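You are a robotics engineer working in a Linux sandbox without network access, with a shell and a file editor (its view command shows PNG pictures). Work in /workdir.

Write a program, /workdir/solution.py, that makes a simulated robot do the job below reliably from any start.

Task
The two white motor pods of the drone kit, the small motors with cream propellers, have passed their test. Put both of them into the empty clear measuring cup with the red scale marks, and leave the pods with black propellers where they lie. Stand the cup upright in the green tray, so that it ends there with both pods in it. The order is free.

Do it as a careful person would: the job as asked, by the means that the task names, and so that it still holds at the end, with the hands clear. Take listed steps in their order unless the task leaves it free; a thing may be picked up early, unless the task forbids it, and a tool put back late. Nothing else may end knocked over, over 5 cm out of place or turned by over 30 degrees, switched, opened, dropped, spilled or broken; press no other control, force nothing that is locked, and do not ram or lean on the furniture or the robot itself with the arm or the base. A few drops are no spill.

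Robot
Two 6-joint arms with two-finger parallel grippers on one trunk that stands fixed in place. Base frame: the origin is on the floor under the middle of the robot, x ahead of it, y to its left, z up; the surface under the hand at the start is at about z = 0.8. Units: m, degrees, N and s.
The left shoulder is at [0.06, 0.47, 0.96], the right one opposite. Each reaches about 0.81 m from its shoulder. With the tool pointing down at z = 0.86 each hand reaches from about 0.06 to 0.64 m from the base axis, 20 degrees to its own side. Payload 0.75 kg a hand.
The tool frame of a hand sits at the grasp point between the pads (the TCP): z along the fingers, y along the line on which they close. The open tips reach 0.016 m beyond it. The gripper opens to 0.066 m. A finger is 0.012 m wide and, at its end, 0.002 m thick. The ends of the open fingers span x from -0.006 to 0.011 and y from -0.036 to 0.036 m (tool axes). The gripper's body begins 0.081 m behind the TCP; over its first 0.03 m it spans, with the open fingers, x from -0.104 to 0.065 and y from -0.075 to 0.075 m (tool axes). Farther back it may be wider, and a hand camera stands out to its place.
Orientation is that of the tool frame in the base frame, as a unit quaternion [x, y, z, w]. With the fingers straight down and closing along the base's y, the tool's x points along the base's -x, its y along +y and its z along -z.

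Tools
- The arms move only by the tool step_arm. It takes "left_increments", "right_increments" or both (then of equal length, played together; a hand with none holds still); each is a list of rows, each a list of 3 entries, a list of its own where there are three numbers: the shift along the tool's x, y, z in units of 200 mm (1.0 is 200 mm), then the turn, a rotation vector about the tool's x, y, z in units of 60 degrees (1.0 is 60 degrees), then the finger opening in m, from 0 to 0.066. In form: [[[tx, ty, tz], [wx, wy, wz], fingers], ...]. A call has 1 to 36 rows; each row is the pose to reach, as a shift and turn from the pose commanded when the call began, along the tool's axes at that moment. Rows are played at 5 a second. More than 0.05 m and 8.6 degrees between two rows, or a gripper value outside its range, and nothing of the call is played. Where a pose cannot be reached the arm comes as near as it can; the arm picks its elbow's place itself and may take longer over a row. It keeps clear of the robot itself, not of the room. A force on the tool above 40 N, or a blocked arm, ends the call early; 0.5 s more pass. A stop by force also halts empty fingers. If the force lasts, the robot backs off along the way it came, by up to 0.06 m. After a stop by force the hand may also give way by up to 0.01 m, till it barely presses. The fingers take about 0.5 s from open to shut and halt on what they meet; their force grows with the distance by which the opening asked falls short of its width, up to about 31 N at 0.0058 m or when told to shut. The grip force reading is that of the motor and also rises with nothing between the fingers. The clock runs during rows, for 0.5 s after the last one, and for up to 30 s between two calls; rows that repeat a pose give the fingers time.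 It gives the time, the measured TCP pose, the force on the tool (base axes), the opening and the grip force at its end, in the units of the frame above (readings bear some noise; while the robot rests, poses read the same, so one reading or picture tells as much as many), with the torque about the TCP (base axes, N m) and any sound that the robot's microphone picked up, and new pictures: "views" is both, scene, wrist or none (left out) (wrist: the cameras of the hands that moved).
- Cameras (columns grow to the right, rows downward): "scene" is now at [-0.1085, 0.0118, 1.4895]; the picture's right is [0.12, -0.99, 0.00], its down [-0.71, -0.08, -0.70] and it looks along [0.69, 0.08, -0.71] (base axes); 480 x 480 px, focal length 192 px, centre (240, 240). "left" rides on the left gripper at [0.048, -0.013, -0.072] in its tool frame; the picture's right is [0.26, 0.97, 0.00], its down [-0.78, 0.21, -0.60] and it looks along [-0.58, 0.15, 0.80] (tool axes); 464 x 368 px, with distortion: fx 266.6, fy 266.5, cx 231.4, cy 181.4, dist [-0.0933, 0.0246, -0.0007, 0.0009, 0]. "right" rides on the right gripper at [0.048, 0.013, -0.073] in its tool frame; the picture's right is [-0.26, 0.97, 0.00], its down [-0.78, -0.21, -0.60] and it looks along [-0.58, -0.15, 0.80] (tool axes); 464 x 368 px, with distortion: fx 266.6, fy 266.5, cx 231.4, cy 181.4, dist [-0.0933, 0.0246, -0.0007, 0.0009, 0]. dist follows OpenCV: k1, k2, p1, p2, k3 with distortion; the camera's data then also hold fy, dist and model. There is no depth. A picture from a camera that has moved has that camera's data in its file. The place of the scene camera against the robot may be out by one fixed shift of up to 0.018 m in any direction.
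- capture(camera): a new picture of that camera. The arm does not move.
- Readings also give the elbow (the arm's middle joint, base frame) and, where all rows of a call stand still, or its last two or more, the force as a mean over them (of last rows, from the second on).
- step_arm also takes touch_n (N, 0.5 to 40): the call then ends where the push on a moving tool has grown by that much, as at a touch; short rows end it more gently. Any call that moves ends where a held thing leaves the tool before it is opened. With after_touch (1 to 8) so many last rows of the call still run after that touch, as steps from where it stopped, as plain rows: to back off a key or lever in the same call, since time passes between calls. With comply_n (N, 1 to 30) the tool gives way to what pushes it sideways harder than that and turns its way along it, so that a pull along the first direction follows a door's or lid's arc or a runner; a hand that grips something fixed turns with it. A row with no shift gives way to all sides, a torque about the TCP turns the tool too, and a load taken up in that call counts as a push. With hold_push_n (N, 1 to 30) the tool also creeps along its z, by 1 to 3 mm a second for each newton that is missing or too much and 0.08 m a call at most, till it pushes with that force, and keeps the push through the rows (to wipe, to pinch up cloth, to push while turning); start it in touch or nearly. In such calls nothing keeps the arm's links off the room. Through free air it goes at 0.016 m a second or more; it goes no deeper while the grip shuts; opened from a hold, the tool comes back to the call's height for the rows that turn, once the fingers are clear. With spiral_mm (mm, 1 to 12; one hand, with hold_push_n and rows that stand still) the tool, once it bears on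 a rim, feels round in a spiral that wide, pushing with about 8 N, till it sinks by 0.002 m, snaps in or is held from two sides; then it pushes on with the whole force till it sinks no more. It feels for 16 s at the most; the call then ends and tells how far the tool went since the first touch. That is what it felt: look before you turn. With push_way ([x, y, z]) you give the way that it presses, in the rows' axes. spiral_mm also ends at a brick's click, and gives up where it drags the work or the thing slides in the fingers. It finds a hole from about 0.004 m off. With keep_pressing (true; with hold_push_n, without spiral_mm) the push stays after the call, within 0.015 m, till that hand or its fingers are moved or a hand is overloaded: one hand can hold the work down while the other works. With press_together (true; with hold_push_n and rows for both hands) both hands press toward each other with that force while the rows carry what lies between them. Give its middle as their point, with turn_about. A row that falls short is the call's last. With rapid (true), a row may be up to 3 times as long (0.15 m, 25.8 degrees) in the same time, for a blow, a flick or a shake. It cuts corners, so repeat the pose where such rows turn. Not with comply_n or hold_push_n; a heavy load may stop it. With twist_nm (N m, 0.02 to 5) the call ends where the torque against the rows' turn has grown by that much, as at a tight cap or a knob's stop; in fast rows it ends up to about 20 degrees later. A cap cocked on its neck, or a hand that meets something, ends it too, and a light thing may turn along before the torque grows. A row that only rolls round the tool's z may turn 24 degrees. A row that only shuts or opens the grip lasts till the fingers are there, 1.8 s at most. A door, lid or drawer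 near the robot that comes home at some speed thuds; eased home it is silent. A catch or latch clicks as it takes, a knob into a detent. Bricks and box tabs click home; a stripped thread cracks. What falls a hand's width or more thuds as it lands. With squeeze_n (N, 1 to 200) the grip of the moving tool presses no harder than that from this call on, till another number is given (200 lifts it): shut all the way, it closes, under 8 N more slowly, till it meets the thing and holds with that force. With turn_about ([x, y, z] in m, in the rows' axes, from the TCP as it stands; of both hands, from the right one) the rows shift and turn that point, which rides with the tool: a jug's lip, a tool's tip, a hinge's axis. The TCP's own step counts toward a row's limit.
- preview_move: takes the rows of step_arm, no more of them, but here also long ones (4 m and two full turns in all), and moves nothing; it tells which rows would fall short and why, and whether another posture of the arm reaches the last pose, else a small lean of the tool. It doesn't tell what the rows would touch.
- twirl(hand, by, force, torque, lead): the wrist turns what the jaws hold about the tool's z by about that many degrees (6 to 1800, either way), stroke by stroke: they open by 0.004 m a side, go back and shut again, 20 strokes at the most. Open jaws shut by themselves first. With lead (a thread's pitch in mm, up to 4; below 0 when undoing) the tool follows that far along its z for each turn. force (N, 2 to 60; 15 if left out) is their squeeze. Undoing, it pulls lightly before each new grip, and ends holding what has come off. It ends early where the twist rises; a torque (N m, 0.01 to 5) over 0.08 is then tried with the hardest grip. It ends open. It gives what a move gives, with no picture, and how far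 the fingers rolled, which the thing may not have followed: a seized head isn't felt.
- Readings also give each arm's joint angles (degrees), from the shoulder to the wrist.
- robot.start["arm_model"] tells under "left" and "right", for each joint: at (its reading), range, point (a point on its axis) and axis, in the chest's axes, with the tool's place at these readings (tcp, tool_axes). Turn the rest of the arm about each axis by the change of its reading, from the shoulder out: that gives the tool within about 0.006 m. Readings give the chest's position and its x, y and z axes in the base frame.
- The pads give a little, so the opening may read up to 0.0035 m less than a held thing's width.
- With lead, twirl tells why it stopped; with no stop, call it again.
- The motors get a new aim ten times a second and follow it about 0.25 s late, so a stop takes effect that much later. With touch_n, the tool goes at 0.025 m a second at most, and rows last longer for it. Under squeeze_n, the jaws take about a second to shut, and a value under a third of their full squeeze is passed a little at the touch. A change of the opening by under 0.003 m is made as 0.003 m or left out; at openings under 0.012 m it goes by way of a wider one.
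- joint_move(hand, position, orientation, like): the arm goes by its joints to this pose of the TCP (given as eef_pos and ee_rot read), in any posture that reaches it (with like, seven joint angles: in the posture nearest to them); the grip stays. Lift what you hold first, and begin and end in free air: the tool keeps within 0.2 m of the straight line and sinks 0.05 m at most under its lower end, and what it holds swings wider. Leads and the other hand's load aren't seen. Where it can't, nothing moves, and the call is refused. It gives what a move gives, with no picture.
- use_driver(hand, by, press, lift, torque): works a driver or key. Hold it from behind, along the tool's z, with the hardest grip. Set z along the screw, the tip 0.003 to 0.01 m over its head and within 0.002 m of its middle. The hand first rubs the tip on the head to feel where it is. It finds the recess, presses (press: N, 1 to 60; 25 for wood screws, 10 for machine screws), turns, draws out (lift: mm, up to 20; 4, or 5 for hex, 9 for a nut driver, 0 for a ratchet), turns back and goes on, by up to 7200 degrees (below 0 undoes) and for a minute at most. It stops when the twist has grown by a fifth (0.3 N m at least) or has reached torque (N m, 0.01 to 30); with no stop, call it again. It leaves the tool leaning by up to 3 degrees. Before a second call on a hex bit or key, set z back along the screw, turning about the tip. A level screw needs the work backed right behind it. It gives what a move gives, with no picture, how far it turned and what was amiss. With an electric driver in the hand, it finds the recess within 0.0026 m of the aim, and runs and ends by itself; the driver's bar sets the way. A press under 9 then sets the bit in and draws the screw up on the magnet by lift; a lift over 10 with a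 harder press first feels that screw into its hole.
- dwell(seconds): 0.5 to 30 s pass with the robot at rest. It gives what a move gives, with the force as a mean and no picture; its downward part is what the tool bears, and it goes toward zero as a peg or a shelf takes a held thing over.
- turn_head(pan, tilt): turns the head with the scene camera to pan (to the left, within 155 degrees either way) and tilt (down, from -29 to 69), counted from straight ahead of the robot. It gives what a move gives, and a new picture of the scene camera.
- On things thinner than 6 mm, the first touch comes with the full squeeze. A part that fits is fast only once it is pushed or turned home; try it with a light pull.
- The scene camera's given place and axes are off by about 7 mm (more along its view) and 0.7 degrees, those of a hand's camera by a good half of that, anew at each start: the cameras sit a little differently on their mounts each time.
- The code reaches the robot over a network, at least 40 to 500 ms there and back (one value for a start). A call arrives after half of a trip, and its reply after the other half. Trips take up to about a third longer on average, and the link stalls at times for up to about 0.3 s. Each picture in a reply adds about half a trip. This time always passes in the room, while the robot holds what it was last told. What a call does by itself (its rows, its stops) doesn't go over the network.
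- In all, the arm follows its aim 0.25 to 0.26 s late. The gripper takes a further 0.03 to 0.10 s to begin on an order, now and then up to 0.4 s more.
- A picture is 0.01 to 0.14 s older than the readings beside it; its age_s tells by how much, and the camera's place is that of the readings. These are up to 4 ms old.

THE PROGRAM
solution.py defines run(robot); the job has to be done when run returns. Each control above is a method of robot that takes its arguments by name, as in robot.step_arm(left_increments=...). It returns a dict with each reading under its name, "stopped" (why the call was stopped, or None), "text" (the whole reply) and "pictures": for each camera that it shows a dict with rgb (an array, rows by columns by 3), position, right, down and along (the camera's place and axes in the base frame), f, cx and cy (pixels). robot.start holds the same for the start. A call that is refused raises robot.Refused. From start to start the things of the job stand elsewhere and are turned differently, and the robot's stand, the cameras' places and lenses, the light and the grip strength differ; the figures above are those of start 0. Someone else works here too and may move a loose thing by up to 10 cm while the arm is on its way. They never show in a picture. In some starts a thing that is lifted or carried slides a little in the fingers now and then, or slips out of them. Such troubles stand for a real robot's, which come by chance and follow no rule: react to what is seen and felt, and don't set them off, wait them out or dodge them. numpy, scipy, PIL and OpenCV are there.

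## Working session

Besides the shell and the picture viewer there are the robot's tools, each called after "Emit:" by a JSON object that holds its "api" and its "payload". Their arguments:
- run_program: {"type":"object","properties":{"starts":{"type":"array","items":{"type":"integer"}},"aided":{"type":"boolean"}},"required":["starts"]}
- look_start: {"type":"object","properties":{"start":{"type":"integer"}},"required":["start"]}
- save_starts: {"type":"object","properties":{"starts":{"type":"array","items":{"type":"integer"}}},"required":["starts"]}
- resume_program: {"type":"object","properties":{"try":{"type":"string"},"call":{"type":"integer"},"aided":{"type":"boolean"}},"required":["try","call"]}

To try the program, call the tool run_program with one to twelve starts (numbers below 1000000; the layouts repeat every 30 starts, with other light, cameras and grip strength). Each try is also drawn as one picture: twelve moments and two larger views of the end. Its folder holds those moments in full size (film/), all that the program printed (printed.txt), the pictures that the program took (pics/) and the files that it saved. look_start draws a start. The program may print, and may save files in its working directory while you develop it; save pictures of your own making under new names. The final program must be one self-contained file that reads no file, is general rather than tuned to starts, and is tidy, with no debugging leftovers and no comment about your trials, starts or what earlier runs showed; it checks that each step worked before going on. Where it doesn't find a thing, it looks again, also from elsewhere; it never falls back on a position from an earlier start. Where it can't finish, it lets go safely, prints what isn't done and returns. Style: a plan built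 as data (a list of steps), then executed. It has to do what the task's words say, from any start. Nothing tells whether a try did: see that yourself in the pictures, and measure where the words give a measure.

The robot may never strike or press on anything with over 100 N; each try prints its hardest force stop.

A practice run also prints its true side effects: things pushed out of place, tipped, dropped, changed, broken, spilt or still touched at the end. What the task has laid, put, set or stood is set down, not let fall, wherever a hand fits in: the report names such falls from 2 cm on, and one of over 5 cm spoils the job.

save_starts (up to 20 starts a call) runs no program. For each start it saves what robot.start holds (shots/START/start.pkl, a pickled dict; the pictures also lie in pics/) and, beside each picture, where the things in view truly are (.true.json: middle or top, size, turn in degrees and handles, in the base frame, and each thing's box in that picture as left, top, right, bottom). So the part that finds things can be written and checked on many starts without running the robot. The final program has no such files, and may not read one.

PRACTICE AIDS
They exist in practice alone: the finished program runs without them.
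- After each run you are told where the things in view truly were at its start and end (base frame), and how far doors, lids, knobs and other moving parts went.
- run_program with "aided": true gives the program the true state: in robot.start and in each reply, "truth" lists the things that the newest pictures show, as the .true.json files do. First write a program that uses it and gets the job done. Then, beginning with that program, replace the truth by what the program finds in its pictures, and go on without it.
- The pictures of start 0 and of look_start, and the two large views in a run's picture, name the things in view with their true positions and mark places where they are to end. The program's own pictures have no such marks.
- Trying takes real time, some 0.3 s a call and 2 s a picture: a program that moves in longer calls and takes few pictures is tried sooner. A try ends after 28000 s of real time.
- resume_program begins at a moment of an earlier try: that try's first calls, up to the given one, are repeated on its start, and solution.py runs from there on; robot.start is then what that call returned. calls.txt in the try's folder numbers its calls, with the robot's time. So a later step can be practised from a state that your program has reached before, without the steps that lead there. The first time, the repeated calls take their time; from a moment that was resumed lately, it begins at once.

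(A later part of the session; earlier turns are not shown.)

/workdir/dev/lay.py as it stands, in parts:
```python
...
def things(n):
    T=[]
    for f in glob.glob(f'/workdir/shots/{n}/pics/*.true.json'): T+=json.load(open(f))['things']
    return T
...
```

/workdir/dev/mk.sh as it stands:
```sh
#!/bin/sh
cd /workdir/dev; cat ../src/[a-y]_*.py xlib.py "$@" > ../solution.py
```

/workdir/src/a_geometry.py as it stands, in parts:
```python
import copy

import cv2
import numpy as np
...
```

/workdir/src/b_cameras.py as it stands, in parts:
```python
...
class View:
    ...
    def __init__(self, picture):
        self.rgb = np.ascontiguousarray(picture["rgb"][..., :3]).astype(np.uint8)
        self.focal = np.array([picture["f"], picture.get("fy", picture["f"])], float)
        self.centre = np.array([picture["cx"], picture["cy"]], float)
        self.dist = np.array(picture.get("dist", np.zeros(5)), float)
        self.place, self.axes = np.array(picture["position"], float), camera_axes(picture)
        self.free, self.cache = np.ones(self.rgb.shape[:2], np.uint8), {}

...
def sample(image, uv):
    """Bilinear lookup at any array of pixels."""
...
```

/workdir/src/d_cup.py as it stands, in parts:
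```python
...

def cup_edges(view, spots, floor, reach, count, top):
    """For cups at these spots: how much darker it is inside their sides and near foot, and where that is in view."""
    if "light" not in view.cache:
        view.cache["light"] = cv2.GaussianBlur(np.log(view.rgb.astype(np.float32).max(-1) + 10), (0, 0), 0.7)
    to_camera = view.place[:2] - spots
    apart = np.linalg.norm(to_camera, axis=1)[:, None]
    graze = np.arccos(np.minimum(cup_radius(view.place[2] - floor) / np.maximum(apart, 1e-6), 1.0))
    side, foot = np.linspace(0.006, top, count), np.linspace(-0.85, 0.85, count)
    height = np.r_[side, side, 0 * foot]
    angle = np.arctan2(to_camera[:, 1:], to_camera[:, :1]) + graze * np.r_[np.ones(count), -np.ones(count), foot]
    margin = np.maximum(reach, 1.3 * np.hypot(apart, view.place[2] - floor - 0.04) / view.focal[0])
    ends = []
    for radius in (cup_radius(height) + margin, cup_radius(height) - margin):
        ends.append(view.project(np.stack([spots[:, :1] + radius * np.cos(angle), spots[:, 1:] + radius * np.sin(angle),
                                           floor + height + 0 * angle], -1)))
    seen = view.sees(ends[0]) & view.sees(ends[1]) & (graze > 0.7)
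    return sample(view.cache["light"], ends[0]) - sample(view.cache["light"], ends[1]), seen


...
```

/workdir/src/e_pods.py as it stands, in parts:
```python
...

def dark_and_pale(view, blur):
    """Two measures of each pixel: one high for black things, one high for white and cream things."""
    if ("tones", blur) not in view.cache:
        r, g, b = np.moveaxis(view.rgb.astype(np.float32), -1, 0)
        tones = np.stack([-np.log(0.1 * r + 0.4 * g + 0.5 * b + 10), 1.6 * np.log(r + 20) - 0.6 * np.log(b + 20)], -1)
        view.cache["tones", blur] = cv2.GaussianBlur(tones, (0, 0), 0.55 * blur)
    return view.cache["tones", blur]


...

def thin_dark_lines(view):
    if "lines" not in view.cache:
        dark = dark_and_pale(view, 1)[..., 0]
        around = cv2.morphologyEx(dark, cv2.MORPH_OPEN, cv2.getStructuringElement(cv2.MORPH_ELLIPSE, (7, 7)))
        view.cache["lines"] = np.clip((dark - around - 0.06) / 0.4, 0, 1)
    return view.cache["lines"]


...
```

Emit:
{"api": "run_program", "payload": {"starts": [37,38,39,40,47,48,49,50], "aided": true}}

```text
start 37: the program ran to its end; ended at 496 s after 214 calls; force stops 0; side effects: none; picture: runs/020_start37/film.png
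truly, at the start (base frame, m): white clockwise motor pod middle [0.654, 0.169, 0.82], turned 2.0 degrees; measuring cup middle [0.353, 0.25, 0.84], turned 4.0 degrees; white clockwise motor pod middle [0.578, 0.102, 0.816], turned -63.0 degrees; green pass tray top [0.356, -0.114, 0.803], turned 18.0 degrees; pass tray middle [0.356, -0.114, 0.811], turned 18.0 degrees; arm card middle [0.532, -0.025, 0.801], turned -88.0 degrees; zip bag middle [0.508, 0.118, 0.803], its own corners [[0.462, 0.15, 0.804], [0.458, 0.092, 0.805], [0.552, 0.086, 0.802], [0.556, 0.144, 0.805]], 100% lying open; arm card middle [0.497, 0.234, 0.804], turned 177.0 degrees; throttle dial middle [0.6, -0.22, 0.852], turned to 0.0 degrees (shut 0.0, open 120.0); propeller middle [0.586, 0.123, 0.821], turned to 0.0 degrees (shut 0.0, open 360.0); drone canopy middle [0.618, 0.061, 0.809], turned -90.0 degrees; hub power key middle [0.523, 0.423, 0.806], slid to -0.0 (shut 0.0, open 0.002); guide cover middle [0.56, 0.24, 0.803], turned to -0.0 degrees (shut 0.0, open 178.0); build guide middle [0.56, 0.24, 0.802], turned -86.0 degrees; thrust stand middle [0.63, -0.18, 0.846], turned -90.0 degrees; parts list middle [0.565, 0.239, 0.8], its own corners [[0.487, 0.287, 0.8], [0.494, 0.18, 0.8], [0.644, 0.19, 0.8], [0.636, 0.298, 0.8]], 100% lying open
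truly, at the end (base frame, m): white clockwise motor pod middle [0.347, -0.106, 0.875], turned -106.0 degrees; measuring cup middle [0.357, -0.115, 0.844], turned 43.0 degrees; white clockwise motor pod middle [0.355, -0.121, 0.865], turned -10.0 degrees; green pass tray top [0.356, -0.114, 0.803], turned 18.0 degrees; charger start key middle [0.603, -0.436, 0.833], slid to -0.0 (shut 0.0, open 0.002); guide cover middle [0.56, 0.24, 0.803], turned to -0.0 degrees (shut 0.0, open 178.0); charger mode slider middle [0.602, -0.366, 0.838], slid to 0.0 (shut 0.0, open 0.032); arm card middle [0.591, 0.231, 0.806], turned 180.0 degrees; arm card middle [0.497, 0.234, 0.804], turned 177.0 degrees; flight cell middle [0.518, -0.458, 0.804], turned 19.0 degrees; flight cell middle [0.51, -0.402, 0.804], turned 6.0 degrees; cell charger middle [0.64, -0.4, 0.817], turned -90.0 degrees; mixing pot middle [0.7, 0.3, 0.82], turned -90.0 degrees; flight cell middle [0.51, -0.514, 0.804], turned 32.0 degrees; flight hub middle [0.55, 0.45, 0.809], turned -90.0 degrees; zip bag middle [0.508, 0.118, 0.803], its own corners [[0.462, 0.15, 0.804], [0.458, 0.092, 0.805], [0.552, 0.086, 0.804], [0.556, 0.144, 0.805]], 100% lying open
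truly, parts that move: throttle dial turns from 0 (shut) to 120 (open) degrees: 0 at the start, 0 to 0 on the way, 0 at the end; propeller turns from 0 (shut) to 360 (open) degrees: 0 at the start, 0 to 18 on the way, 0 at the end; hub power key slides from 0 (shut) to 2 (open) mm: -0 at the start, -0 to -0 on the way, -0 at the end; guide cover turns from 0 (shut) to 178 (open) degrees: -0 at the start, -0 to -0 on the way, -0 at the end; bench scale tare button slides from 0 (shut) to 2 (open) mm: -0 at the start, -0 to -0 on the way, -0 at the end; bottom third parts cabinet drawer slides from 0 (shut) to 125 (open) mm: 0 at the start, 0 to 0 on the way, 0 at the end; bottom right parts cabinet drawer slides from 0 (shut) to 125 (open) mm: 0 at the start, 0 to 0 on the way, 0 at the end; propeller turns from 0 (shut) to 360 (open) degrees: 1.3 at the start, 1.3 to 1.3 on the way, 1.3 at the end
Both white pods are in the cup, and the cup stands in the tray.

start 38: the program ran to its end; ended at 498 s after 215 calls; force stops 0; side effects: none; picture: runs/020_start38/film.png
truly, at the start (base frame, m): white clockwise motor pod middle [0.654, 0.169, 0.82], turned 2.0 degrees; measuring cup middle [0.418, 0.187, 0.84], turned 98.0 degrees; green pass tray top [0.307, -0.05, 0.803], turned 52.0 degrees; pass tray middle [0.307, -0.05, 0.811], turned 52.0 degrees; arm card middle [0.497, 0.234, 0.804], turned 177.0 degrees; guide cover middle [0.56, 0.24, 0.803], turned to -0.0 degrees (shut 0.0, open 178.0); build guide middle [0.56, 0.24, 0.802], turned -86.0 degrees; parts list middle [0.565, 0.239, 0.8], its own corners [[0.487, 0.287, 0.8], [0.494, 0.18, 0.8], [0.644, 0.19, 0.8], [0.636, 0.298, 0.8]], 100% lying open; micro plug middle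 [0.478, 0.106, 0.802], turned -93.0 degrees; zip bag middle [0.508, 0.118, 0.803], its own corners [[0.462, 0.15, 0.804], [0.458, 0.092, 0.805], [0.552, 0.086, 0.802], [0.556, 0.144, 0.805]], 100% lying open; charging lead middle [0.507, 0.12, 0.801]; USB plug middle [0.518, 0.124, 0.803], turned -124.0 degrees; arm card middle [0.591, 0.231, 0.806], turned 180.0 degrees; hub power key middle [0.523, 0.423, 0.806], slid to -0.0 (shut 0.0, open 0.002); arm card middle [0.597, 0.242, 0.804], turned -180.0 degrees; black anticlockwise motor pod middle [0.589, 0.166, 0.821], turned 87.0 degrees
truly, at the end (base frame, m): white clockwise motor pod middle [0.307, -0.053, 0.875], turned -134.0 degrees; measuring cup middle [0.308, -0.05, 0.844], turned 98.0 degrees; white clockwise motor pod middle [0.31, -0.046, 0.865], turned -40.0 degrees; green pass tray top [0.307, -0.05, 0.803], turned 52.0 degrees; guide cover middle [0.56, 0.24, 0.803], turned to -0.0 degrees (shut 0.0, open 178.0); arm card middle [0.591, 0.231, 0.806], turned 180.0 degrees; arm card middle [0.497, 0.234, 0.804], turned 177.0 degrees; charger start key middle [0.603, -0.436, 0.833], slid to -0.0 (shut 0.0, open 0.002); charger mode slider middle [0.602, -0.366, 0.838], slid to 0.0 (shut 0.0, open 0.032); mixing pot middle [0.7, 0.3, 0.82], turned -90.0 degrees; flight cell middle [0.518, -0.458, 0.804], turned 19.0 degrees; flight cell middle [0.51, -0.402, 0.804], turned 6.0 degrees; flight hub middle [0.55, 0.45, 0.809], turned -90.0 degrees; flight cell middle [0.51, -0.514, 0.804], turned 32.0 degrees; cell charger middle [0.64, -0.4, 0.817], turned -90.0 degrees; zip bag middle [0.508, 0.118, 0.803], its own corners [[0.462, 0.15, 0.804], [0.458, 0.092, 0.805], [0.552, 0.086, 0.804], [0.556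, 0.144, 0.805]], 100% lying open
truly, parts that move: guide cover turns from 0 (shut) to 178 (open) degrees: -0 at the start, -0 to -0 on the way, -0 at the end; hub power key slides from 0 (shut) to 2 (open) mm: -0 at the start, -0 to -0 on the way, -0 at the end; charger start key slides from 0 (shut) to 2 (open) mm: -0 at the start, -0 to -0 on the way, -0 at the end; throttle dial turns from 0 (shut) to 120 (open) degrees: 0 at the start, 0 to 0 on the way, 0 at the end; propeller turns from 0 (shut) to 360 (open) degrees: 1.3 at the start, 1.3 to 1.3 on the way, 1.3 at the end; propeller turns from 0 (shut) to 360 (open) degrees: 0 at the start, 0 to 0.9 on the way, 0.9 at the end; propeller turns from 0 (shut) to 360 (open) degrees: 0 at the start, 0 to 0 on the way, 0 at the end; charger mode slider slides from 0 (shut) to 32 (open) mm: 0 at the start, 0 to 0 on the way, 0 at the end
Both white pods are in the cup, and the cup stands in the tray.

start 39: the program ran to its end; ended at 517 s after 230 calls; force stops 0; side effects: none; picture: runs/020_start39/film.png
truly, at the start (base frame, m): white clockwise motor pod middle [0.654, 0.169, 0.82], turned 2.0 degrees; measuring cup middle [0.395, 0.281, 0.84], turned -121.0 degrees; white clockwise motor pod middle [0.578, 0.102, 0.816], turned -63.0 degrees; green pass tray top [0.347, -0.142, 0.803], turned 100.0 degrees; pass tray middle [0.347, -0.142, 0.811], turned 100.0 degrees; arm card middle [0.532, -0.024, 0.801], turned -88.0 degrees; zip bag middle [0.508, 0.118, 0.803], its own corners [[0.462, 0.15, 0.804], [0.458, 0.092, 0.805], [0.552, 0.086, 0.802], [0.556, 0.144, 0.805]], 100% lying open; charging lead middle [0.507, 0.12, 0.801]; USB plug middle [0.518, 0.124, 0.803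], turned -124.0 degrees; propeller middle [0.586, 0.123, 0.821], turned to 0.0 degrees (shut 0.0, open 360.0); arm card middle [0.497, 0.234, 0.804], turned 177.0 degrees; drone canopy middle [0.618, 0.061, 0.809], turned -90.0 degrees; throttle dial middle [0.6, -0.22, 0.852], turned to 0.0 degrees (shut 0.0, open 120.0); black anticlockwise motor pod middle [0.589, 0.166, 0.821], turned 87.0 degrees; thrust stand middle [0.63, -0.18, 0.846], turned -90.0 degrees; thrust stand switch middle [0.666, -0.132, 0.841], turned to 0.0 degrees (shut 0.0, open 24.0)
truly, at the end (base frame, m): white clockwise motor pod middle [0.348, -0.152, 0.871], turned 23.0 degrees; measuring cup middle [0.349, -0.139, 0.844], turned -80.0 degrees; white clockwise motor pod middle [0.348, -0.133, 0.865], turned 0.0 degrees; green pass tray top [0.347, -0.142, 0.803], turned 100.0 degrees; guide cover middle [0.56, 0.241, 0.803], turned to -0.0 degrees (shut 0.0, open 178.0); build guide middle [0.56, 0.241, 0.802], turned -86.0 degrees; charger start key middle [0.603, -0.436, 0.833], slid to -0.0 (shut 0.0, open 0.002); arm card middle [0.591, 0.231, 0.806], turned 180.0 degrees; arm card middle [0.597, 0.242, 0.804], turned -180.0 degrees; arm card middle [0.497, 0.234, 0.804], turned 177.0 degrees; charger mode slider middle [0.602, -0.366, 0.838], slid to 0.0 (shut 0.0, open 0.032); black anticlockwise motor pod middle [0.589, 0.166, 0.821], turned 87.0 degrees; propeller middle [0.601, 0.184, 0.806], turned to 1.3 degrees (shut 0.0, open 360.0); cell charger middle [0.64, -0.4, 0.817], turned -90.0 degrees; mixing pot middle [0.7, 0.3, 0.82], turned -90.0 degrees; flight cell middle [0.518, -0.458, 0.804], turned 19.0 degrees
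truly, parts that move: propeller turns from 0 (shut) to 360 (open) degrees: 0 at the start, 0 to 22.1 on the way, 1.3 at the end; throttle dial turns from 0 (shut) to 120 (open) degrees: 0 at the start, 0 to 0 on the way, 0 at the end; thrust stand switch turns from 0 (shut) to 24 (open) degrees: 0 at the start, 0 to 0 on the way, 0 at the end; charger start key slides from 0 (shut) to 2 (open) mm: -0 at the start, -0 to -0 on the way, -0 at the end; bottom third parts cabinet drawer slides from 0 (shut) to 125 (open) mm: 0 at the start, 0 to 0 on the way, 0 at the end; bottom right parts cabinet drawer slides from 0 (shut) to 125 (open) mm: 0 at the start, 0 to 0 on the way, 0 at the end; bottom second parts cabinet drawer slides from 0 (shut) to 125 (open) mm: 0 at the start, 0 to 0 on the way, 0 at the end; guide cover turns from 0 (shut) to 178 (open) degrees: -0 at the start, -0 to -0 on the way, -0 at the end
Trying to put it into the cup: the pod has slid in the fingers.
Trying to put it into the cup: the pod has slid in the fingers.
Trying to put it into the cup as well: the pod has slid in the fingers.
Both white pods are in the cup, and the cup stands in the tray.

start 40: the program ran to its end; ended at 509 s after 230 calls; force stops 0; side effects: none; picture: runs/020_start40/film.png
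truly, at the start (base frame, m): white clockwise motor pod middle [0.654, 0.069, 0.82], turned 2.0 degrees; measuring cup middle [0.414, 0.01, 0.84], turned -49.0 degrees; white clockwise motor pod middle [0.578, 0.002, 0.816], turned -63.0 degrees; green pass tray top [0.267, -0.1, 0.803], turned 13.0 degrees; pass tray middle [0.267, -0.1, 0.811], turned 13.0 degrees; arm card middle [0.497, 0.134, 0.804], turned 177.0 degrees; zip bag middle [0.508, 0.018, 0.803], its own corners [[0.462, 0.05, 0.804], [0.458, -0.008, 0.805], [0.552, -0.014, 0.802], [0.556, 0.044, 0.805]], 100% lying open; charging lead middle [0.507, 0.02, 0.801]; guide cover middle [0.56, 0.141, 0.803], turned to -0.0 degrees (shut 0.0, open 178.0); build guide middle [0.56, 0.141, 0.802], turned -86.0 degrees; hub power key middle [0.523, 0.323, 0.806], slid to -0.0 (shut 0.0, open 0.002); arm card middle [0.591, 0.131, 0.806], turned 180.0 degrees; black anticlockwise motor pod middle [0.589, 0.066, 0.821], turned 87.0 degrees; arm card middle [0.597, 0.142, 0.804], turned -180.0 degrees; arm card middle [0.532, -0.124, 0.801], turned -88.0 degrees; propeller middle [0.586, 0.023, 0.821], turned to 0.0 degrees (shut 0.0, open 360.0)
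truly, at the end (base frame, m): white clockwise motor pod middle [0.269, -0.104, 0.876], turned -96.0 degrees; measuring cup middle [0.268, -0.102, 0.844], turned -49.0 degrees; white clockwise motor pod middle [0.26, -0.107, 0.865], turned -69.0 degrees; green pass tray top [0.267, -0.1, 0.803], turned 13.0 degrees; flight hub middle [0.55, 0.35, 0.809], turned -90.0 degrees; guide cover middle [0.56, 0.141, 0.803], turned to -0.0 degrees (shut 0.0, open 178.0); arm card middle [0.497, 0.134, 0.804], turned 177.0 degrees; arm card middle [0.591, 0.131, 0.806], turned 180.0 degrees; mixing pot middle [0.7, 0.2, 0.82], turned -90.0 degrees; flight cell middle [0.518, -0.446, 0.804], turned -7.0 degrees; throttle dial middle [0.6, -0.32, 0.852], turned to 0.0 degrees (shut 0.0, open 120.0); flight cell middle [0.51, -0.502, 0.804], turned 6.0 degrees; charger start key middle [0.603, -0.536, 0.833], slid to -0.0 (shut 0.0, open 0.002); flight cell middle [0.518, -0.558, 0.804], turned 19.0 degrees; track tester middle [0.77, 0.32, 0.827], turned -90.0 degrees; cell charger middle [0.64, -0.5, 0.817], turned -90.0 degrees
truly, parts that move: guide cover turns from 0 (shut) to 178 (open) degrees: -0 at the start, -0 to -0 on the way, -0 at the end; hub power key slides from 0 (shut) to 2 (open) mm: -0 at the start, -0 to -0 on the way, -0 at the end; propeller turns from 0 (shut) to 360 (open) degrees: 0 at the start, 0 to 49.5 on the way, 49.4 at the end; throttle dial turns from 0 (shut) to 120 (open) degrees: 0 at the start, 0 to 0 on the way, 0 at the end; test key slides from 0 (shut) to 2 (open) mm: -0 at the start, -0 to -0 on the way, -0 at the end; charger mode slider slides from 0 (shut) to 32 (open) mm: 0 at the start, 0 to 0 on the way, 0 at the end; thrust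 stand switch turns from 0 (shut) to 24 (open) degrees: 0 at the start, 0 to 0 on the way, 0 at the end; propeller turns from 0 (shut) to 360 (open) degrees: 0 at the start, 0 to 0 on the way, 0 at the end
Trying to put it into the cup: the pod has slid in the fingers.
Both white pods are in the cup, and the cup stands in the tray.

start 47: the program ran to its end; ended at 467 s after 193 calls; force stops 0; side effects: none; picture: runs/020_start47/film.png
truly, at the start (base frame, m): white clockwise motor pod middle [0.654, 0.119, 0.82], turned 2.0 degrees; measuring cup middle [0.306, 0.142, 0.84], turned 126.0 degrees; white clockwise motor pod middle [0.578, 0.052, 0.816], turned -63.0 degrees; green pass tray top [0.334, -0.035, 0.803], turned -124.0 degrees; pass tray middle [0.334, -0.035, 0.811], turned -124.0 degrees; arm card middle [0.497, 0.184, 0.804], turned 177.0 degrees; zip bag middle [0.508, 0.068, 0.803], its own corners [[0.462, 0.1, 0.804], [0.458, 0.042, 0.805], [0.552, 0.036, 0.802], [0.556, 0.094, 0.805]], 100% lying open; charging lead middle [0.507, 0.07, 0.801]; USB plug middle [0.518, 0.074, 0.803], turned -124.0 degrees; guide cover middle [0.56, 0.19, 0.803], turned to -0.0 degrees (shut 0.0, open 178.0); build guide middle [0.56, 0.19, 0.802], turned -86.0 degrees; parts list middle [0.565, 0.189, 0.8], its own corners [[0.487, 0.237, 0.8], [0.494, 0.13, 0.8], [0.644, 0.14, 0.8], [0.636, 0.248, 0.8]], 100% lying open; arm card middle [0.532, -0.075, 0.801], turned -88.0 degrees; black anticlockwise motor pod middle [0.589, 0.116, 0.821], turned 87.0 degrees; arm card middle [0.591, 0.181, 0.806], turned 180.0 degrees; propeller middle [0.586, 0.073, 0.821], turned to 0.0 degrees (shut 0.0, open 360.0)
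truly, at the end (base frame, m): white clockwise motor pod middle [0.335, -0.037, 0.876], turned 145.0 degrees; measuring cup middle [0.336, -0.036, 0.844], turned 126.0 degrees; white clockwise motor pod middle [0.334, -0.034, 0.866], turned -176.0 degrees; green pass tray top [0.334, -0.035, 0.803], turned -124.0 degrees; flight hub middle [0.55, 0.4, 0.809], turned -90.0 degrees; guide cover middle [0.56, 0.19, 0.803], turned to -0.0 degrees (shut 0.0, open 178.0); arm card middle [0.591, 0.181, 0.806], turned 180.0 degrees; arm card middle [0.497, 0.184, 0.804], turned 177.0 degrees; mixing pot middle [0.7, 0.25, 0.82], turned -90.0 degrees; charger mode slider middle [0.602, -0.416, 0.838], slid to 0.0 (shut 0.0, open 0.032); charger start key middle [0.603, -0.486, 0.833], slid to -0.0 (shut 0.0, open 0.002); flight cell middle [0.51, -0.452, 0.804], turned 6.0 degrees; flight cell middle [0.518, -0.396, 0.804], turned -7.0 degrees; flight cell middle [0.518, -0.508, 0.804], turned 19.0 degrees; cell charger middle [0.64, -0.45, 0.817], turned -90.0 degrees; track tester middle [0.77, 0.37, 0.827], turned -90.0 degrees
truly, parts that move: guide cover turns from 0 (shut) to 178 (open) degrees: -0 at the start, -0 to -0 on the way, -0 at the end; propeller turns from 0 (shut) to 360 (open) degrees: 0 at the start, -25.1 to 11.5 on the way, -25.1 at the end; throttle dial turns from 0 (shut) to 120 (open) degrees: 0 at the start, 0 to 0 on the way, 0 at the end; hub power key slides from 0 (shut) to 2 (open) mm: -0 at the start, -0 to -0 on the way, -0 at the end; test key slides from 0 (shut) to 2 (open) mm: -0 at the start, -0 to -0 on the way, -0 at the end; propeller turns from 0 (shut) to 360 (open) degrees: 1.3 at the start, 1.3 to 1.3 on the way, 1.3 at the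 end; propeller turns from 0 (shut) to 360 (open) degrees: 0 at the start, 0 to 0 on the way, 0 at the end; charger mode slider slides from 0 (shut) to 32 (open) mm: 0 at the start, 0 to 0 on the way, 0 at the end
Both white pods are in the cup, and the cup stands in the tray.

start 48: the program did not end by itself; ended at 440 s after 207 calls; force stops 0; side effects: none; picture: runs/020_start48/film.png
truly, at the start (base frame, m): white clockwise motor pod middle [0.654, 0.119, 0.82], turned 2.0 degrees; measuring cup middle [0.396, 0.15, 0.84], turned 39.0 degrees; white clockwise motor pod middle [0.578, 0.052, 0.816], turned -63.0 degrees; green pass tray top [0.298, -0.018, 0.803], turned -5.0 degrees; pass tray middle [0.298, -0.018, 0.811], turned -5.0 degrees; arm card middle [0.497, 0.184, 0.804], turned 177.0 degrees; zip bag middle [0.508, 0.068, 0.803], its own corners [[0.462, 0.1, 0.804], [0.458, 0.042, 0.805], [0.552, 0.036, 0.802], [0.556, 0.094, 0.805]], 100% lying open; charging lead middle [0.507, 0.07, 0.801]; USB plug middle [0.518, 0.074, 0.803], turned -124.0 degrees; guide cover middle [0.56, 0.19, 0.803], turned to -0.0 degrees (shut 0.0, open 178.0); build guide middle [0.56, 0.19, 0.802], turned -86.0 degrees; arm card middle [0.532, -0.075, 0.801], turned -88.0 degrees; black anticlockwise motor pod middle [0.589, 0.116, 0.821], turned 87.0 degrees; arm card middle [0.591, 0.181, 0.806], turned 180.0 degrees; propeller middle [0.586, 0.073, 0.821], turned to 0.0 degrees (shut 0.0, open 360.0); arm card middle [0.597, 0.192, 0.804], turned -180.0 degrees
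truly, at the end (base frame, m): white clockwise motor pod middle [0.407, 0.138, 0.876], turned -17.0 degrees; measuring cup middle [0.396, 0.15, 0.84], turned 40.0 degrees; white clockwise motor pod middle [0.397, 0.153, 0.861], turned -43.0 degrees; green pass tray top [0.298, -0.018, 0.803], turned -5.0 degrees; propeller middle [0.388, 0.162, 0.88], turned to -11.5 degrees (shut 0.0, open 360.0); propeller middle [0.394, 0.159, 0.882], turned to 42.0 degrees (shut 0.0, open 360.0); pass tray middle [0.298, -0.018, 0.811], turned -5.0 degrees; micro plug middle [0.478, 0.056, 0.802], turned -93.0 degrees; zip bag middle [0.508, 0.068, 0.803], its own corners [[0.462, 0.1, 0.804], [0.458, 0.042, 0.805], [0.552, 0.036, 0.804], [0.556, 0.094, 0.805]], 100% lying open; charging lead middle [0.507, 0.07, 0.801]; arm card middle [0.497, 0.184, 0.804], turned 177.0 degrees; charger mode slider middle [0.602, -0.416, 0.838], slid to 0.0 (shut 0.0, open 0.032); charger start key middle [0.603, -0.486, 0.833], slid to -0.0 (shut 0.0, open 0.002); flight cell middle [0.51, -0.452, 0.804], turned 6.0 degrees; flight cell middle [0.518, -0.396, 0.804], turned -7.0 degrees; guide cover middle [0.56, 0.19, 0.803], turned to -0.0 degrees (shut 0.0, open 178.0)
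truly, parts that move: guide cover turns from 0 (shut) to 178 (open) degrees: -0 at the start, -0 to -0 on the way, -0 at the end; propeller turns from 0 (shut) to 360 (open) degrees: 0 at the start, -1.9 to 1.9 on the way, -1.9 at the end; throttle dial turns from 0 (shut) to 120 (open) degrees: 0 at the start, 0 to 0 on the way, 0 at the end; thrust stand switch turns from 0 (shut) to 24 (open) degrees: 0 at the start, 0 to 0 on the way, 0 at the end; hub power key slides from 0 (shut) to 2 (open) mm: -0 at the start, -0 to -0 on the way, -0 at the end; charger mode slider slides from 0 (shut) to 32 (open) mm: 0 at the start, 0 to 0 on the way, 0 at the end; propeller turns from 0 (shut) to 360 (open) degrees: 0 at the start, 0 to 1.9 on the way, 1.9 at the end; propeller turns from 0 (shut) to 360 (open) degrees: 1.3 at the start, 1.3 to 1.3 on the way, 1.3 at the end
Trying to put it into the cup as well: the pod has slid in the fingers.

start 49: the program ran to its end; ended at 483 s after 198 calls; force stops 0; side effects: none; picture: runs/020_start49/film.png
truly, at the start (base frame, m): white clockwise motor pod middle [0.654, 0.069, 0.82], turned 2.0 degrees; measuring cup middle [0.28, 0.162, 0.84], turned 9.0 degrees; white clockwise motor pod middle [0.578, 0.002, 0.816], turned -63.0 degrees; green pass tray top [0.273, -0.132, 0.803], turned -103.0 degrees; pass tray middle [0.273, -0.132, 0.811], turned -103.0 degrees; arm card middle [0.497, 0.134, 0.804], turned 177.0 degrees; hub power key middle [0.523, 0.323, 0.806], slid to -0.0 (shut 0.0, open 0.002); micro plug middle [0.478, 0.006, 0.802], turned -93.0 degrees; guide cover middle [0.56, 0.14, 0.803], turned to -0.0 degrees (shut 0.0, open 178.0); build guide middle [0.56, 0.14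, 0.802], turned -86.0 degrees; flight hub middle [0.55, 0.35, 0.809], turned -90.0 degrees; parts list middle [0.565, 0.139, 0.8], its own corners [[0.487, 0.187, 0.8], [0.494, 0.08, 0.8], [0.644, 0.09, 0.8], [0.636, 0.198, 0.8]], 100% lying open; zip bag middle [0.508, 0.018, 0.803], its own corners [[0.462, 0.05, 0.804], [0.458, -0.008, 0.805], [0.552, -0.014, 0.802], [0.556, 0.044, 0.805]], 100% lying open; charging lead middle [0.507, 0.02, 0.801]; arm card middle [0.591, 0.131, 0.806], turned 180.0 degrees; USB plug middle [0.518, 0.024, 0.803], turned -124.0 degrees
truly, at the end (base frame, m): white clockwise motor pod middle [0.273, -0.129, 0.876], turned -91.0 degrees; measuring cup middle [0.272, -0.128, 0.844], turned 11.0 degrees; white clockwise motor pod middle [0.27, -0.131, 0.866], turned -52.0 degrees; green pass tray top [0.273, -0.132, 0.803], turned -103.0 degrees; flight hub middle [0.55, 0.35, 0.809], turned -90.0 degrees; charger mode slider middle [0.602, -0.466, 0.838], slid to 0.0 (shut 0.0, open 0.032); throttle dial middle [0.6, -0.32, 0.852], turned to 0.0 degrees (shut 0.0, open 120.0); flight cell middle [0.518, -0.446, 0.804], turned -7.0 degrees; charger start key middle [0.603, -0.536, 0.833], slid to -0.0 (shut 0.0, open 0.002); flight cell middle [0.51, -0.502, 0.804], turned 6.0 degrees; guide cover middle [0.56, 0.14, 0.803], turned to -0.0 degrees (shut 0.0, open 178.0); arm card middle [0.597, 0.142, 0.804], turned -180.0 degrees; mixing pot middle [0.7, 0.2, 0.82], turned -90.0 degrees; arm card middle [0.591, 0.131, 0.806], turned 180.0 degrees; arm card middle [0.497, 0.134, 0.804], turned 177.0 degrees; cell charger middle [0.64, -0.5, 0.817], turned -90.0 degrees
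truly, parts that move: hub power key slides from 0 (shut) to 2 (open) mm: -0 at the start, -0 to -0 on the way, -0 at the end; guide cover turns from 0 (shut) to 178 (open) degrees: -0 at the start, -0 to -0 on the way, -0 at the end; charger mode slider slides from 0 (shut) to 32 (open) mm: 0 at the start, 0 to 0 on the way, 0 at the end; throttle dial turns from 0 (shut) to 120 (open) degrees: 0 at the start, 0 to 0 on the way, 0 at the end; thrust stand switch turns from 0 (shut) to 24 (open) degrees: 0 at the start, 0 to 0 on the way, 0 at the end; propeller turns from 0 (shut) to 360 (open) degrees: 0 at the start, 0 to 1.5 on the way, 1.5 at the end; propeller turns from 0 (shut) to 360 (open) degrees: 1.3 at the start, 1.3 to 1.3 on the way, 1.3 at the end; propeller turns from 0 (shut) to 360 (open) degrees: 0 at the start, 0 to 0 on the way, 0 at the end
Trying to put it into the cup: the pod has slid in the fingers.
Trying to put it into the cup as well: the pod has slid in the fingers.
Both white pods are in the cup, and the cup stands in the tray.

start 50: the program ran to its end; ended at 446 s after 195 calls; force stops 0; side effects: none; picture: runs/020_start50/film.png
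truly, at the start (base frame, m): white clockwise motor pod middle [0.654, 0.119, 0.82], turned 2.0 degrees; measuring cup middle [0.277, 0.161, 0.84], turned 166.0 degrees; white clockwise motor pod middle [0.578, 0.052, 0.816], turned -63.0 degrees; green pass tray top [0.335, -0.083, 0.803], turned -16.0 degrees; pass tray middle [0.335, -0.083, 0.811], turned -16.0 degrees; arm card middle [0.497, 0.184, 0.804], turned 177.0 degrees; micro plug middle [0.478, 0.056, 0.802], turned -93.0 degrees; hub power key middle [0.523, 0.373, 0.806], slid to -0.0 (shut 0.0, open 0.002); guide cover middle [0.56, 0.191, 0.803], turned to -0.0 degrees (shut 0.0, open 178.0); build guide middle [0.56, 0.191, 0.802], turned -86.0 degrees; parts list middle [0.565, 0.189, 0.8], its own corners [[0.487, 0.238, 0.8], [0.494, 0.13, 0.8], [0.644, 0.141, 0.8], [0.636, 0.248, 0.8]], 100% lying open; zip bag middle [0.508, 0.068, 0.803], its own corners [[0.462, 0.1, 0.804], [0.458, 0.042, 0.805], [0.552, 0.036, 0.802], [0.556, 0.094, 0.805]], 100% lying open; charging lead middle [0.507, 0.07, 0.801]; USB plug middle [0.518, 0.074, 0.803], turned -124.0 degrees; arm card middle [0.532, -0.074, 0.801], turned -88.0 degrees; arm card middle [0.591, 0.181, 0.806], turned 180.0 degrees
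truly, at the end (base frame, m): white clockwise motor pod middle [0.335, -0.08, 0.874], turned -90.0 degrees; measuring cup middle [0.335, -0.081, 0.844], turned 164.0 degrees; white clockwise motor pod middle [0.33, -0.083, 0.865], turned -57.0 degrees; green pass tray top [0.335, -0.083, 0.803], turned -16.0 degrees; charger mode slider middle [0.602, -0.416, 0.838], slid to 0.0 (shut 0.0, open 0.032); guide cover middle [0.56, 0.191, 0.803], turned to -0.0 degrees (shut 0.0, open 178.0); charger start key middle [0.603, -0.486, 0.833], slid to -0.0 (shut 0.0, open 0.002); flight hub middle [0.55, 0.4, 0.809], turned -90.0 degrees; arm card middle [0.591, 0.181, 0.806], turned 180.0 degrees; arm card middle [0.497, 0.184, 0.804], turned 177.0 degrees; mixing pot middle [0.7, 0.25, 0.82], turned -90.0 degrees; cell charger middle [0.64, -0.45, 0.817], turned -90.0 degrees; flight cell middle [0.51, -0.452, 0.804], turned 6.0 degrees; flight cell middle [0.518, -0.396, 0.804], turned -7.0 degrees; throttle dial middle [0.6, -0.27, 0.852], turned to 0.0 degrees (shut 0.0, open 120.0); flight cell middle [0.518, -0.508, 0.804], turned 19.0 degrees
truly, parts that move: hub power key slides from 0 (shut) to 2 (open) mm: -0 at the start, -0 to -0 on the way, -0 at the end; guide cover turns from 0 (shut) to 178 (open) degrees: -0 at the start, -0 to -0 on the way, -0 at the end; throttle dial turns from 0 (shut) to 120 (open) degrees: 0 at the start, 0 to 0 on the way, 0 at the end; charger mode slider slides from 0 (shut) to 32 (open) mm: 0 at the start, 0 to 0 on the way, 0 at the end; thrust stand switch turns from 0 (shut) to 24 (open) degrees: 0 at the start, 0 to 0 on the way, 0 at the end; propeller turns from 0 (shut) to 360 (open) degrees: 0 at the start, 0 to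 8.7 on the way, 1.3 at the end; propeller turns from 0 (shut) to 360 (open) degrees: 0 at the start, 0 to 0 on the way, 0 at the end; propeller turns from 0 (shut) to 360 (open) degrees: 1.3 at the start, 1.3 to 1.3 on the way, 1.3 at the end
Trying to put it into the cup: the pod has slid in the fingers.
Trying to put it into the cup as well: the pod has slid in the fingers.
Both white pods are in the cup, and the cup stands in the tray.
```

```bash
cd /workdir; ls -la runs/020_start48 | head -20; tail -12 runs/020_start48/out.txt | cut -c1-220; tail -5 runs/020_start48/printed.txt; tail -4 runs/020_start48/calls.txt | cut -c1-200; grep -H "^end" runs/020*/out.txt | cut -c1-80; free -m; df -h /workdir | tail -1; du -sh runs
```

```text
total 2804
drwxr-xr-x  4 agent agent    4096 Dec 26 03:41 .
drwxr-xr-x 42 agent agent    4096 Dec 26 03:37 ..
-rw-r--r--  1 agent agent    4136 Jan  1  1970 calls.txt
drwxr-xr-x  2 agent agent    4096 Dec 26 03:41 film
-rw-r--r--  1 agent agent 1014389 Jan  1  1970 film.png
-rw-r--r--  1 agent agent   10838 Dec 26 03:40 out.txt
drwxr-xr-x  2 agent agent    4096 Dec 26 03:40 pics
-rw-r--r--  1 agent agent      72 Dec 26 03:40 printed.txt
-rw-r--r--  1 agent agent   88990 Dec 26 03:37 solution.py
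-rw-r--r--  1 agent agent 1723171 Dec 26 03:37 start.pkl
      hub err(tool) [-0.8 -0.7  1.2] axis err [-0.3 -0.   0.6] q [ 65.  15.  92. -37.  59. 107.]
189 t403 confirm 0.9723 2
193 t410 held <W hub [0.3989 0.1674 0.9308] z [-0.16  0.55  0.82] b 74 s 0.00 mid [ 13.  -4. 123.] com [  7.   3. 118.] up [ 0.53 -0.21  0.82]> was <W hub [0.3981 0.1669 0.9309] z [-0.16  0.55  0.82] b 74 s 0.00 mid [ 13
      hub err(tool) [ 0.4 -0.4  1.4] axis err [-0.7  0.   0.1] q [ 70.  37.  89. -73.  95.  69.]
193 t410 confirm 1 1
197 t416 held <W hub [0.3985 0.1669 0.8994] z [-0.16  0.54  0.83] b 74 s 0.00 mid [13. -5. 92.] com [ 6.  3. 86.] up [ 0.53 -0.2   0.83]> was <W hub [0.3982 0.1668 0.8992] z [-0.16  0.54  0.82] b 74 s 0.00 mid [13. -5. 9
      hub err(tool) [-0.4 -0.4  1.4] axis err [-0.2  0.   0. ] q [ 70.  41.  90. -73.  94.  73.]
197 t416 confirm 0.9091 1
198 t418 release <W hub [0.3985 0.167  0.8888] z [-0.16  0.54  0.83] b 74 s 0.00 mid [13. -5. 81.] com [ 6.  3. 75.] up [ 0.53 -0.2   0.83]>
      TRUE cup [0.396, 0.15, 0.84] 0 [[15.0, -7.0, 83.0], [2.0, 3.0, 61.0]]
      hub err(tool) [ 0.3 -0.6  0.6] axis err [-0.4  0.  -0.2] q [ 70.  42.  89. -73.  94.  74.]
201 t426 STEP find the cup and see what is in it
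Trying to put it into the cup as well: the pod has slid in the fingers.
204 433.5 s capture
205 438.8 s step_arm
206 440.0 s step_arm
207 440.1 s capture
runs/020_start37/out.txt:end 214 495.9 cpu 37.097978827999995 [-0.     -0.4025  
runs/020_start38/out.txt:end 215 497.5 cpu 35.335886315 [-0.      0.0315  0.0776
runs/020_start39/out.txt:end 230 517.0 cpu 39.352372929000005 [-0.      0.108  -
runs/020_start40/out.txt:end 230 509.0 cpu 38.065420336 [-0.     -0.5412 -0.2955
runs/020_start47/out.txt:end 193 466.8 cpu 28.139705172 [-0.     -0.3432 -0.1837
runs/020_start49/out.txt:end 198 483.1 cpu 27.208564367 [-0.      0.1645 -0.3616
runs/020_start50/out.txt:end 195 446.2 cpu 31.906878586999998 [-0.     -0.007   
               total        used        free      shared  buff/cache   available
Mem:            3984         351        3371          13         486        3633
Swap:              0           0           0
/dev/vda        252G  4.2G   77G   6% /
1.8G	runs
```

```bash
cd /workdir; cp -r src /tmp/src_v3; python - <<'EOF'
import re
def sub(f,a,b):
    s=open(f).read(); assert s.count(a)==1,(f,a,s.count(a)); open(f,'w').write(s.replace(a,b))
sub('src/a_geometry.py','import copy\n','import copy\nfrom functools import lru_cache\n')
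sub('src/b_cameras.py','self.free, self.cache = np.ones(self.rgb.shape[:2], np.uint8), {}','self.free = np.ones(self.rgb.shape[:2], np.uint8)')
sub('src/d_cup.py','''def cup_edges(view, spots, floor, reach, count, top):
    """For cups at these spots: how much darker it is inside their sides and near foot, and where that is in view."""
    if "light" not in view.cache:
        view.cache["light"] = cv2.GaussianBlur(np.log(view.rgb.astype(np.float32).max(-1) + 10), (0, 0), 0.7)
''','''@lru_cache(16)
def brightness(view):
    return cv2.GaussianBlur(np.log(view.rgb.astype(np.float32).max(-1) + 10), (0, 0), 0.7)


def cup_edges(view, spots, floor, reach, count, top):
    """For cups at these spots: how much darker it is inside their sides and near foot, and where that is in view."""
''')
sub('src/d_cup.py','sample(view.cache["light"], ends[0]) - sample(view.cache["light"], ends[1])','sample(brightness(view), ends[0]) - sample(brightness(view), ends[1])')
sub('src/e_pods.py','''def dark_and_pale(view, blur):
    """Two measures of each pixel: one high for black things, one high for white and cream things."""
    if ("tones", blur) not in view.cache:
        r, g, b = np.moveaxis(view.rgb.astype(np.float32), -1, 0)
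        tones = np.stack([-np.log(0.1 * r + 0.4 * g + 0.5 * b + 10), 1.6 * np.log(r + 20) - 0.6 * np.log(b + 20)], -1)
        view.cache["tones", blur] = cv2.GaussianBlur(tones, (0, 0), 0.55 * blur)
    return view.cache["tones", blur]
''','''@lru_cache(28)
def dark_and_pale(view, blur):
    """Two measures of each pixel: one high for black things, one high for white and cream things."""
    r, g, b = np.moveaxis(view.rgb.astype(np.float32), -1, 0)
    tones = np.stack([-np.log(0.1 * r + 0.4 * g + 0.5 * b + 10), 1.6 * np.log(r + 20) - 0.6 * np.log(b + 20)], -1)
    return cv2.GaussianBlur(tones, (0, 0), 0.55 * blur)
''')
sub('src/e_pods.py','''def thin_dark_lines(view):
    if "lines" not in view.cache:
        dark = dark_and_pale(view, 1)[..., 0]
        around = cv2.morphologyEx(dark, cv2.MORPH_OPEN, cv2.getStructuringElement(cv2.MORPH_ELLIPSE, (7, 7)))
        view.cache["lines"] = np.clip((dark - around - 0.06) / 0.4, 0, 1)
    return view.cache["lines"]
''','''def thin_dark_lines(view):
    dark = dark_and_pale(view, 1)[..., 0]
    around = cv2.morphologyEx(dark, cv2.MORPH_OPEN, cv2.getStructuringElement(cv2.MORPH_ELLIPSE, (7, 7)))
    return np.clip((dark - around - 0.06) / 0.4, 0, 1)
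''')
EOF
grep -n "cache" src/*.py; cd dev; python replay.py 020_start49
```

```text
src/a_geometry.py:2:from functools import lru_cache
src/d_cup.py:32:@lru_cache(16)
src/e_pods.py:75:@lru_cache(28)
imported 79.0546875
log 112.75
1 rss 116 peak 116
7 rss 154 peak 283
9 rss 163 peak 316
25 rss 193 peak 339
36 rss 216 peak 367
48 rss 270 peak 454
Trying to put it into the cup: the pod has slid in the fingers.
Trying to put it into the cup as well: the pod has slid in the fingers.
Both white pods are in the cup, and the cup stands in the tray.
end rss 348 peak 454 cpu 30
```

```bash
cd /workdir/dev; ./mk.sh dbg.py; rm -f ../runs/01[0-5]*/log.pkl
```

```text
(no output)
```

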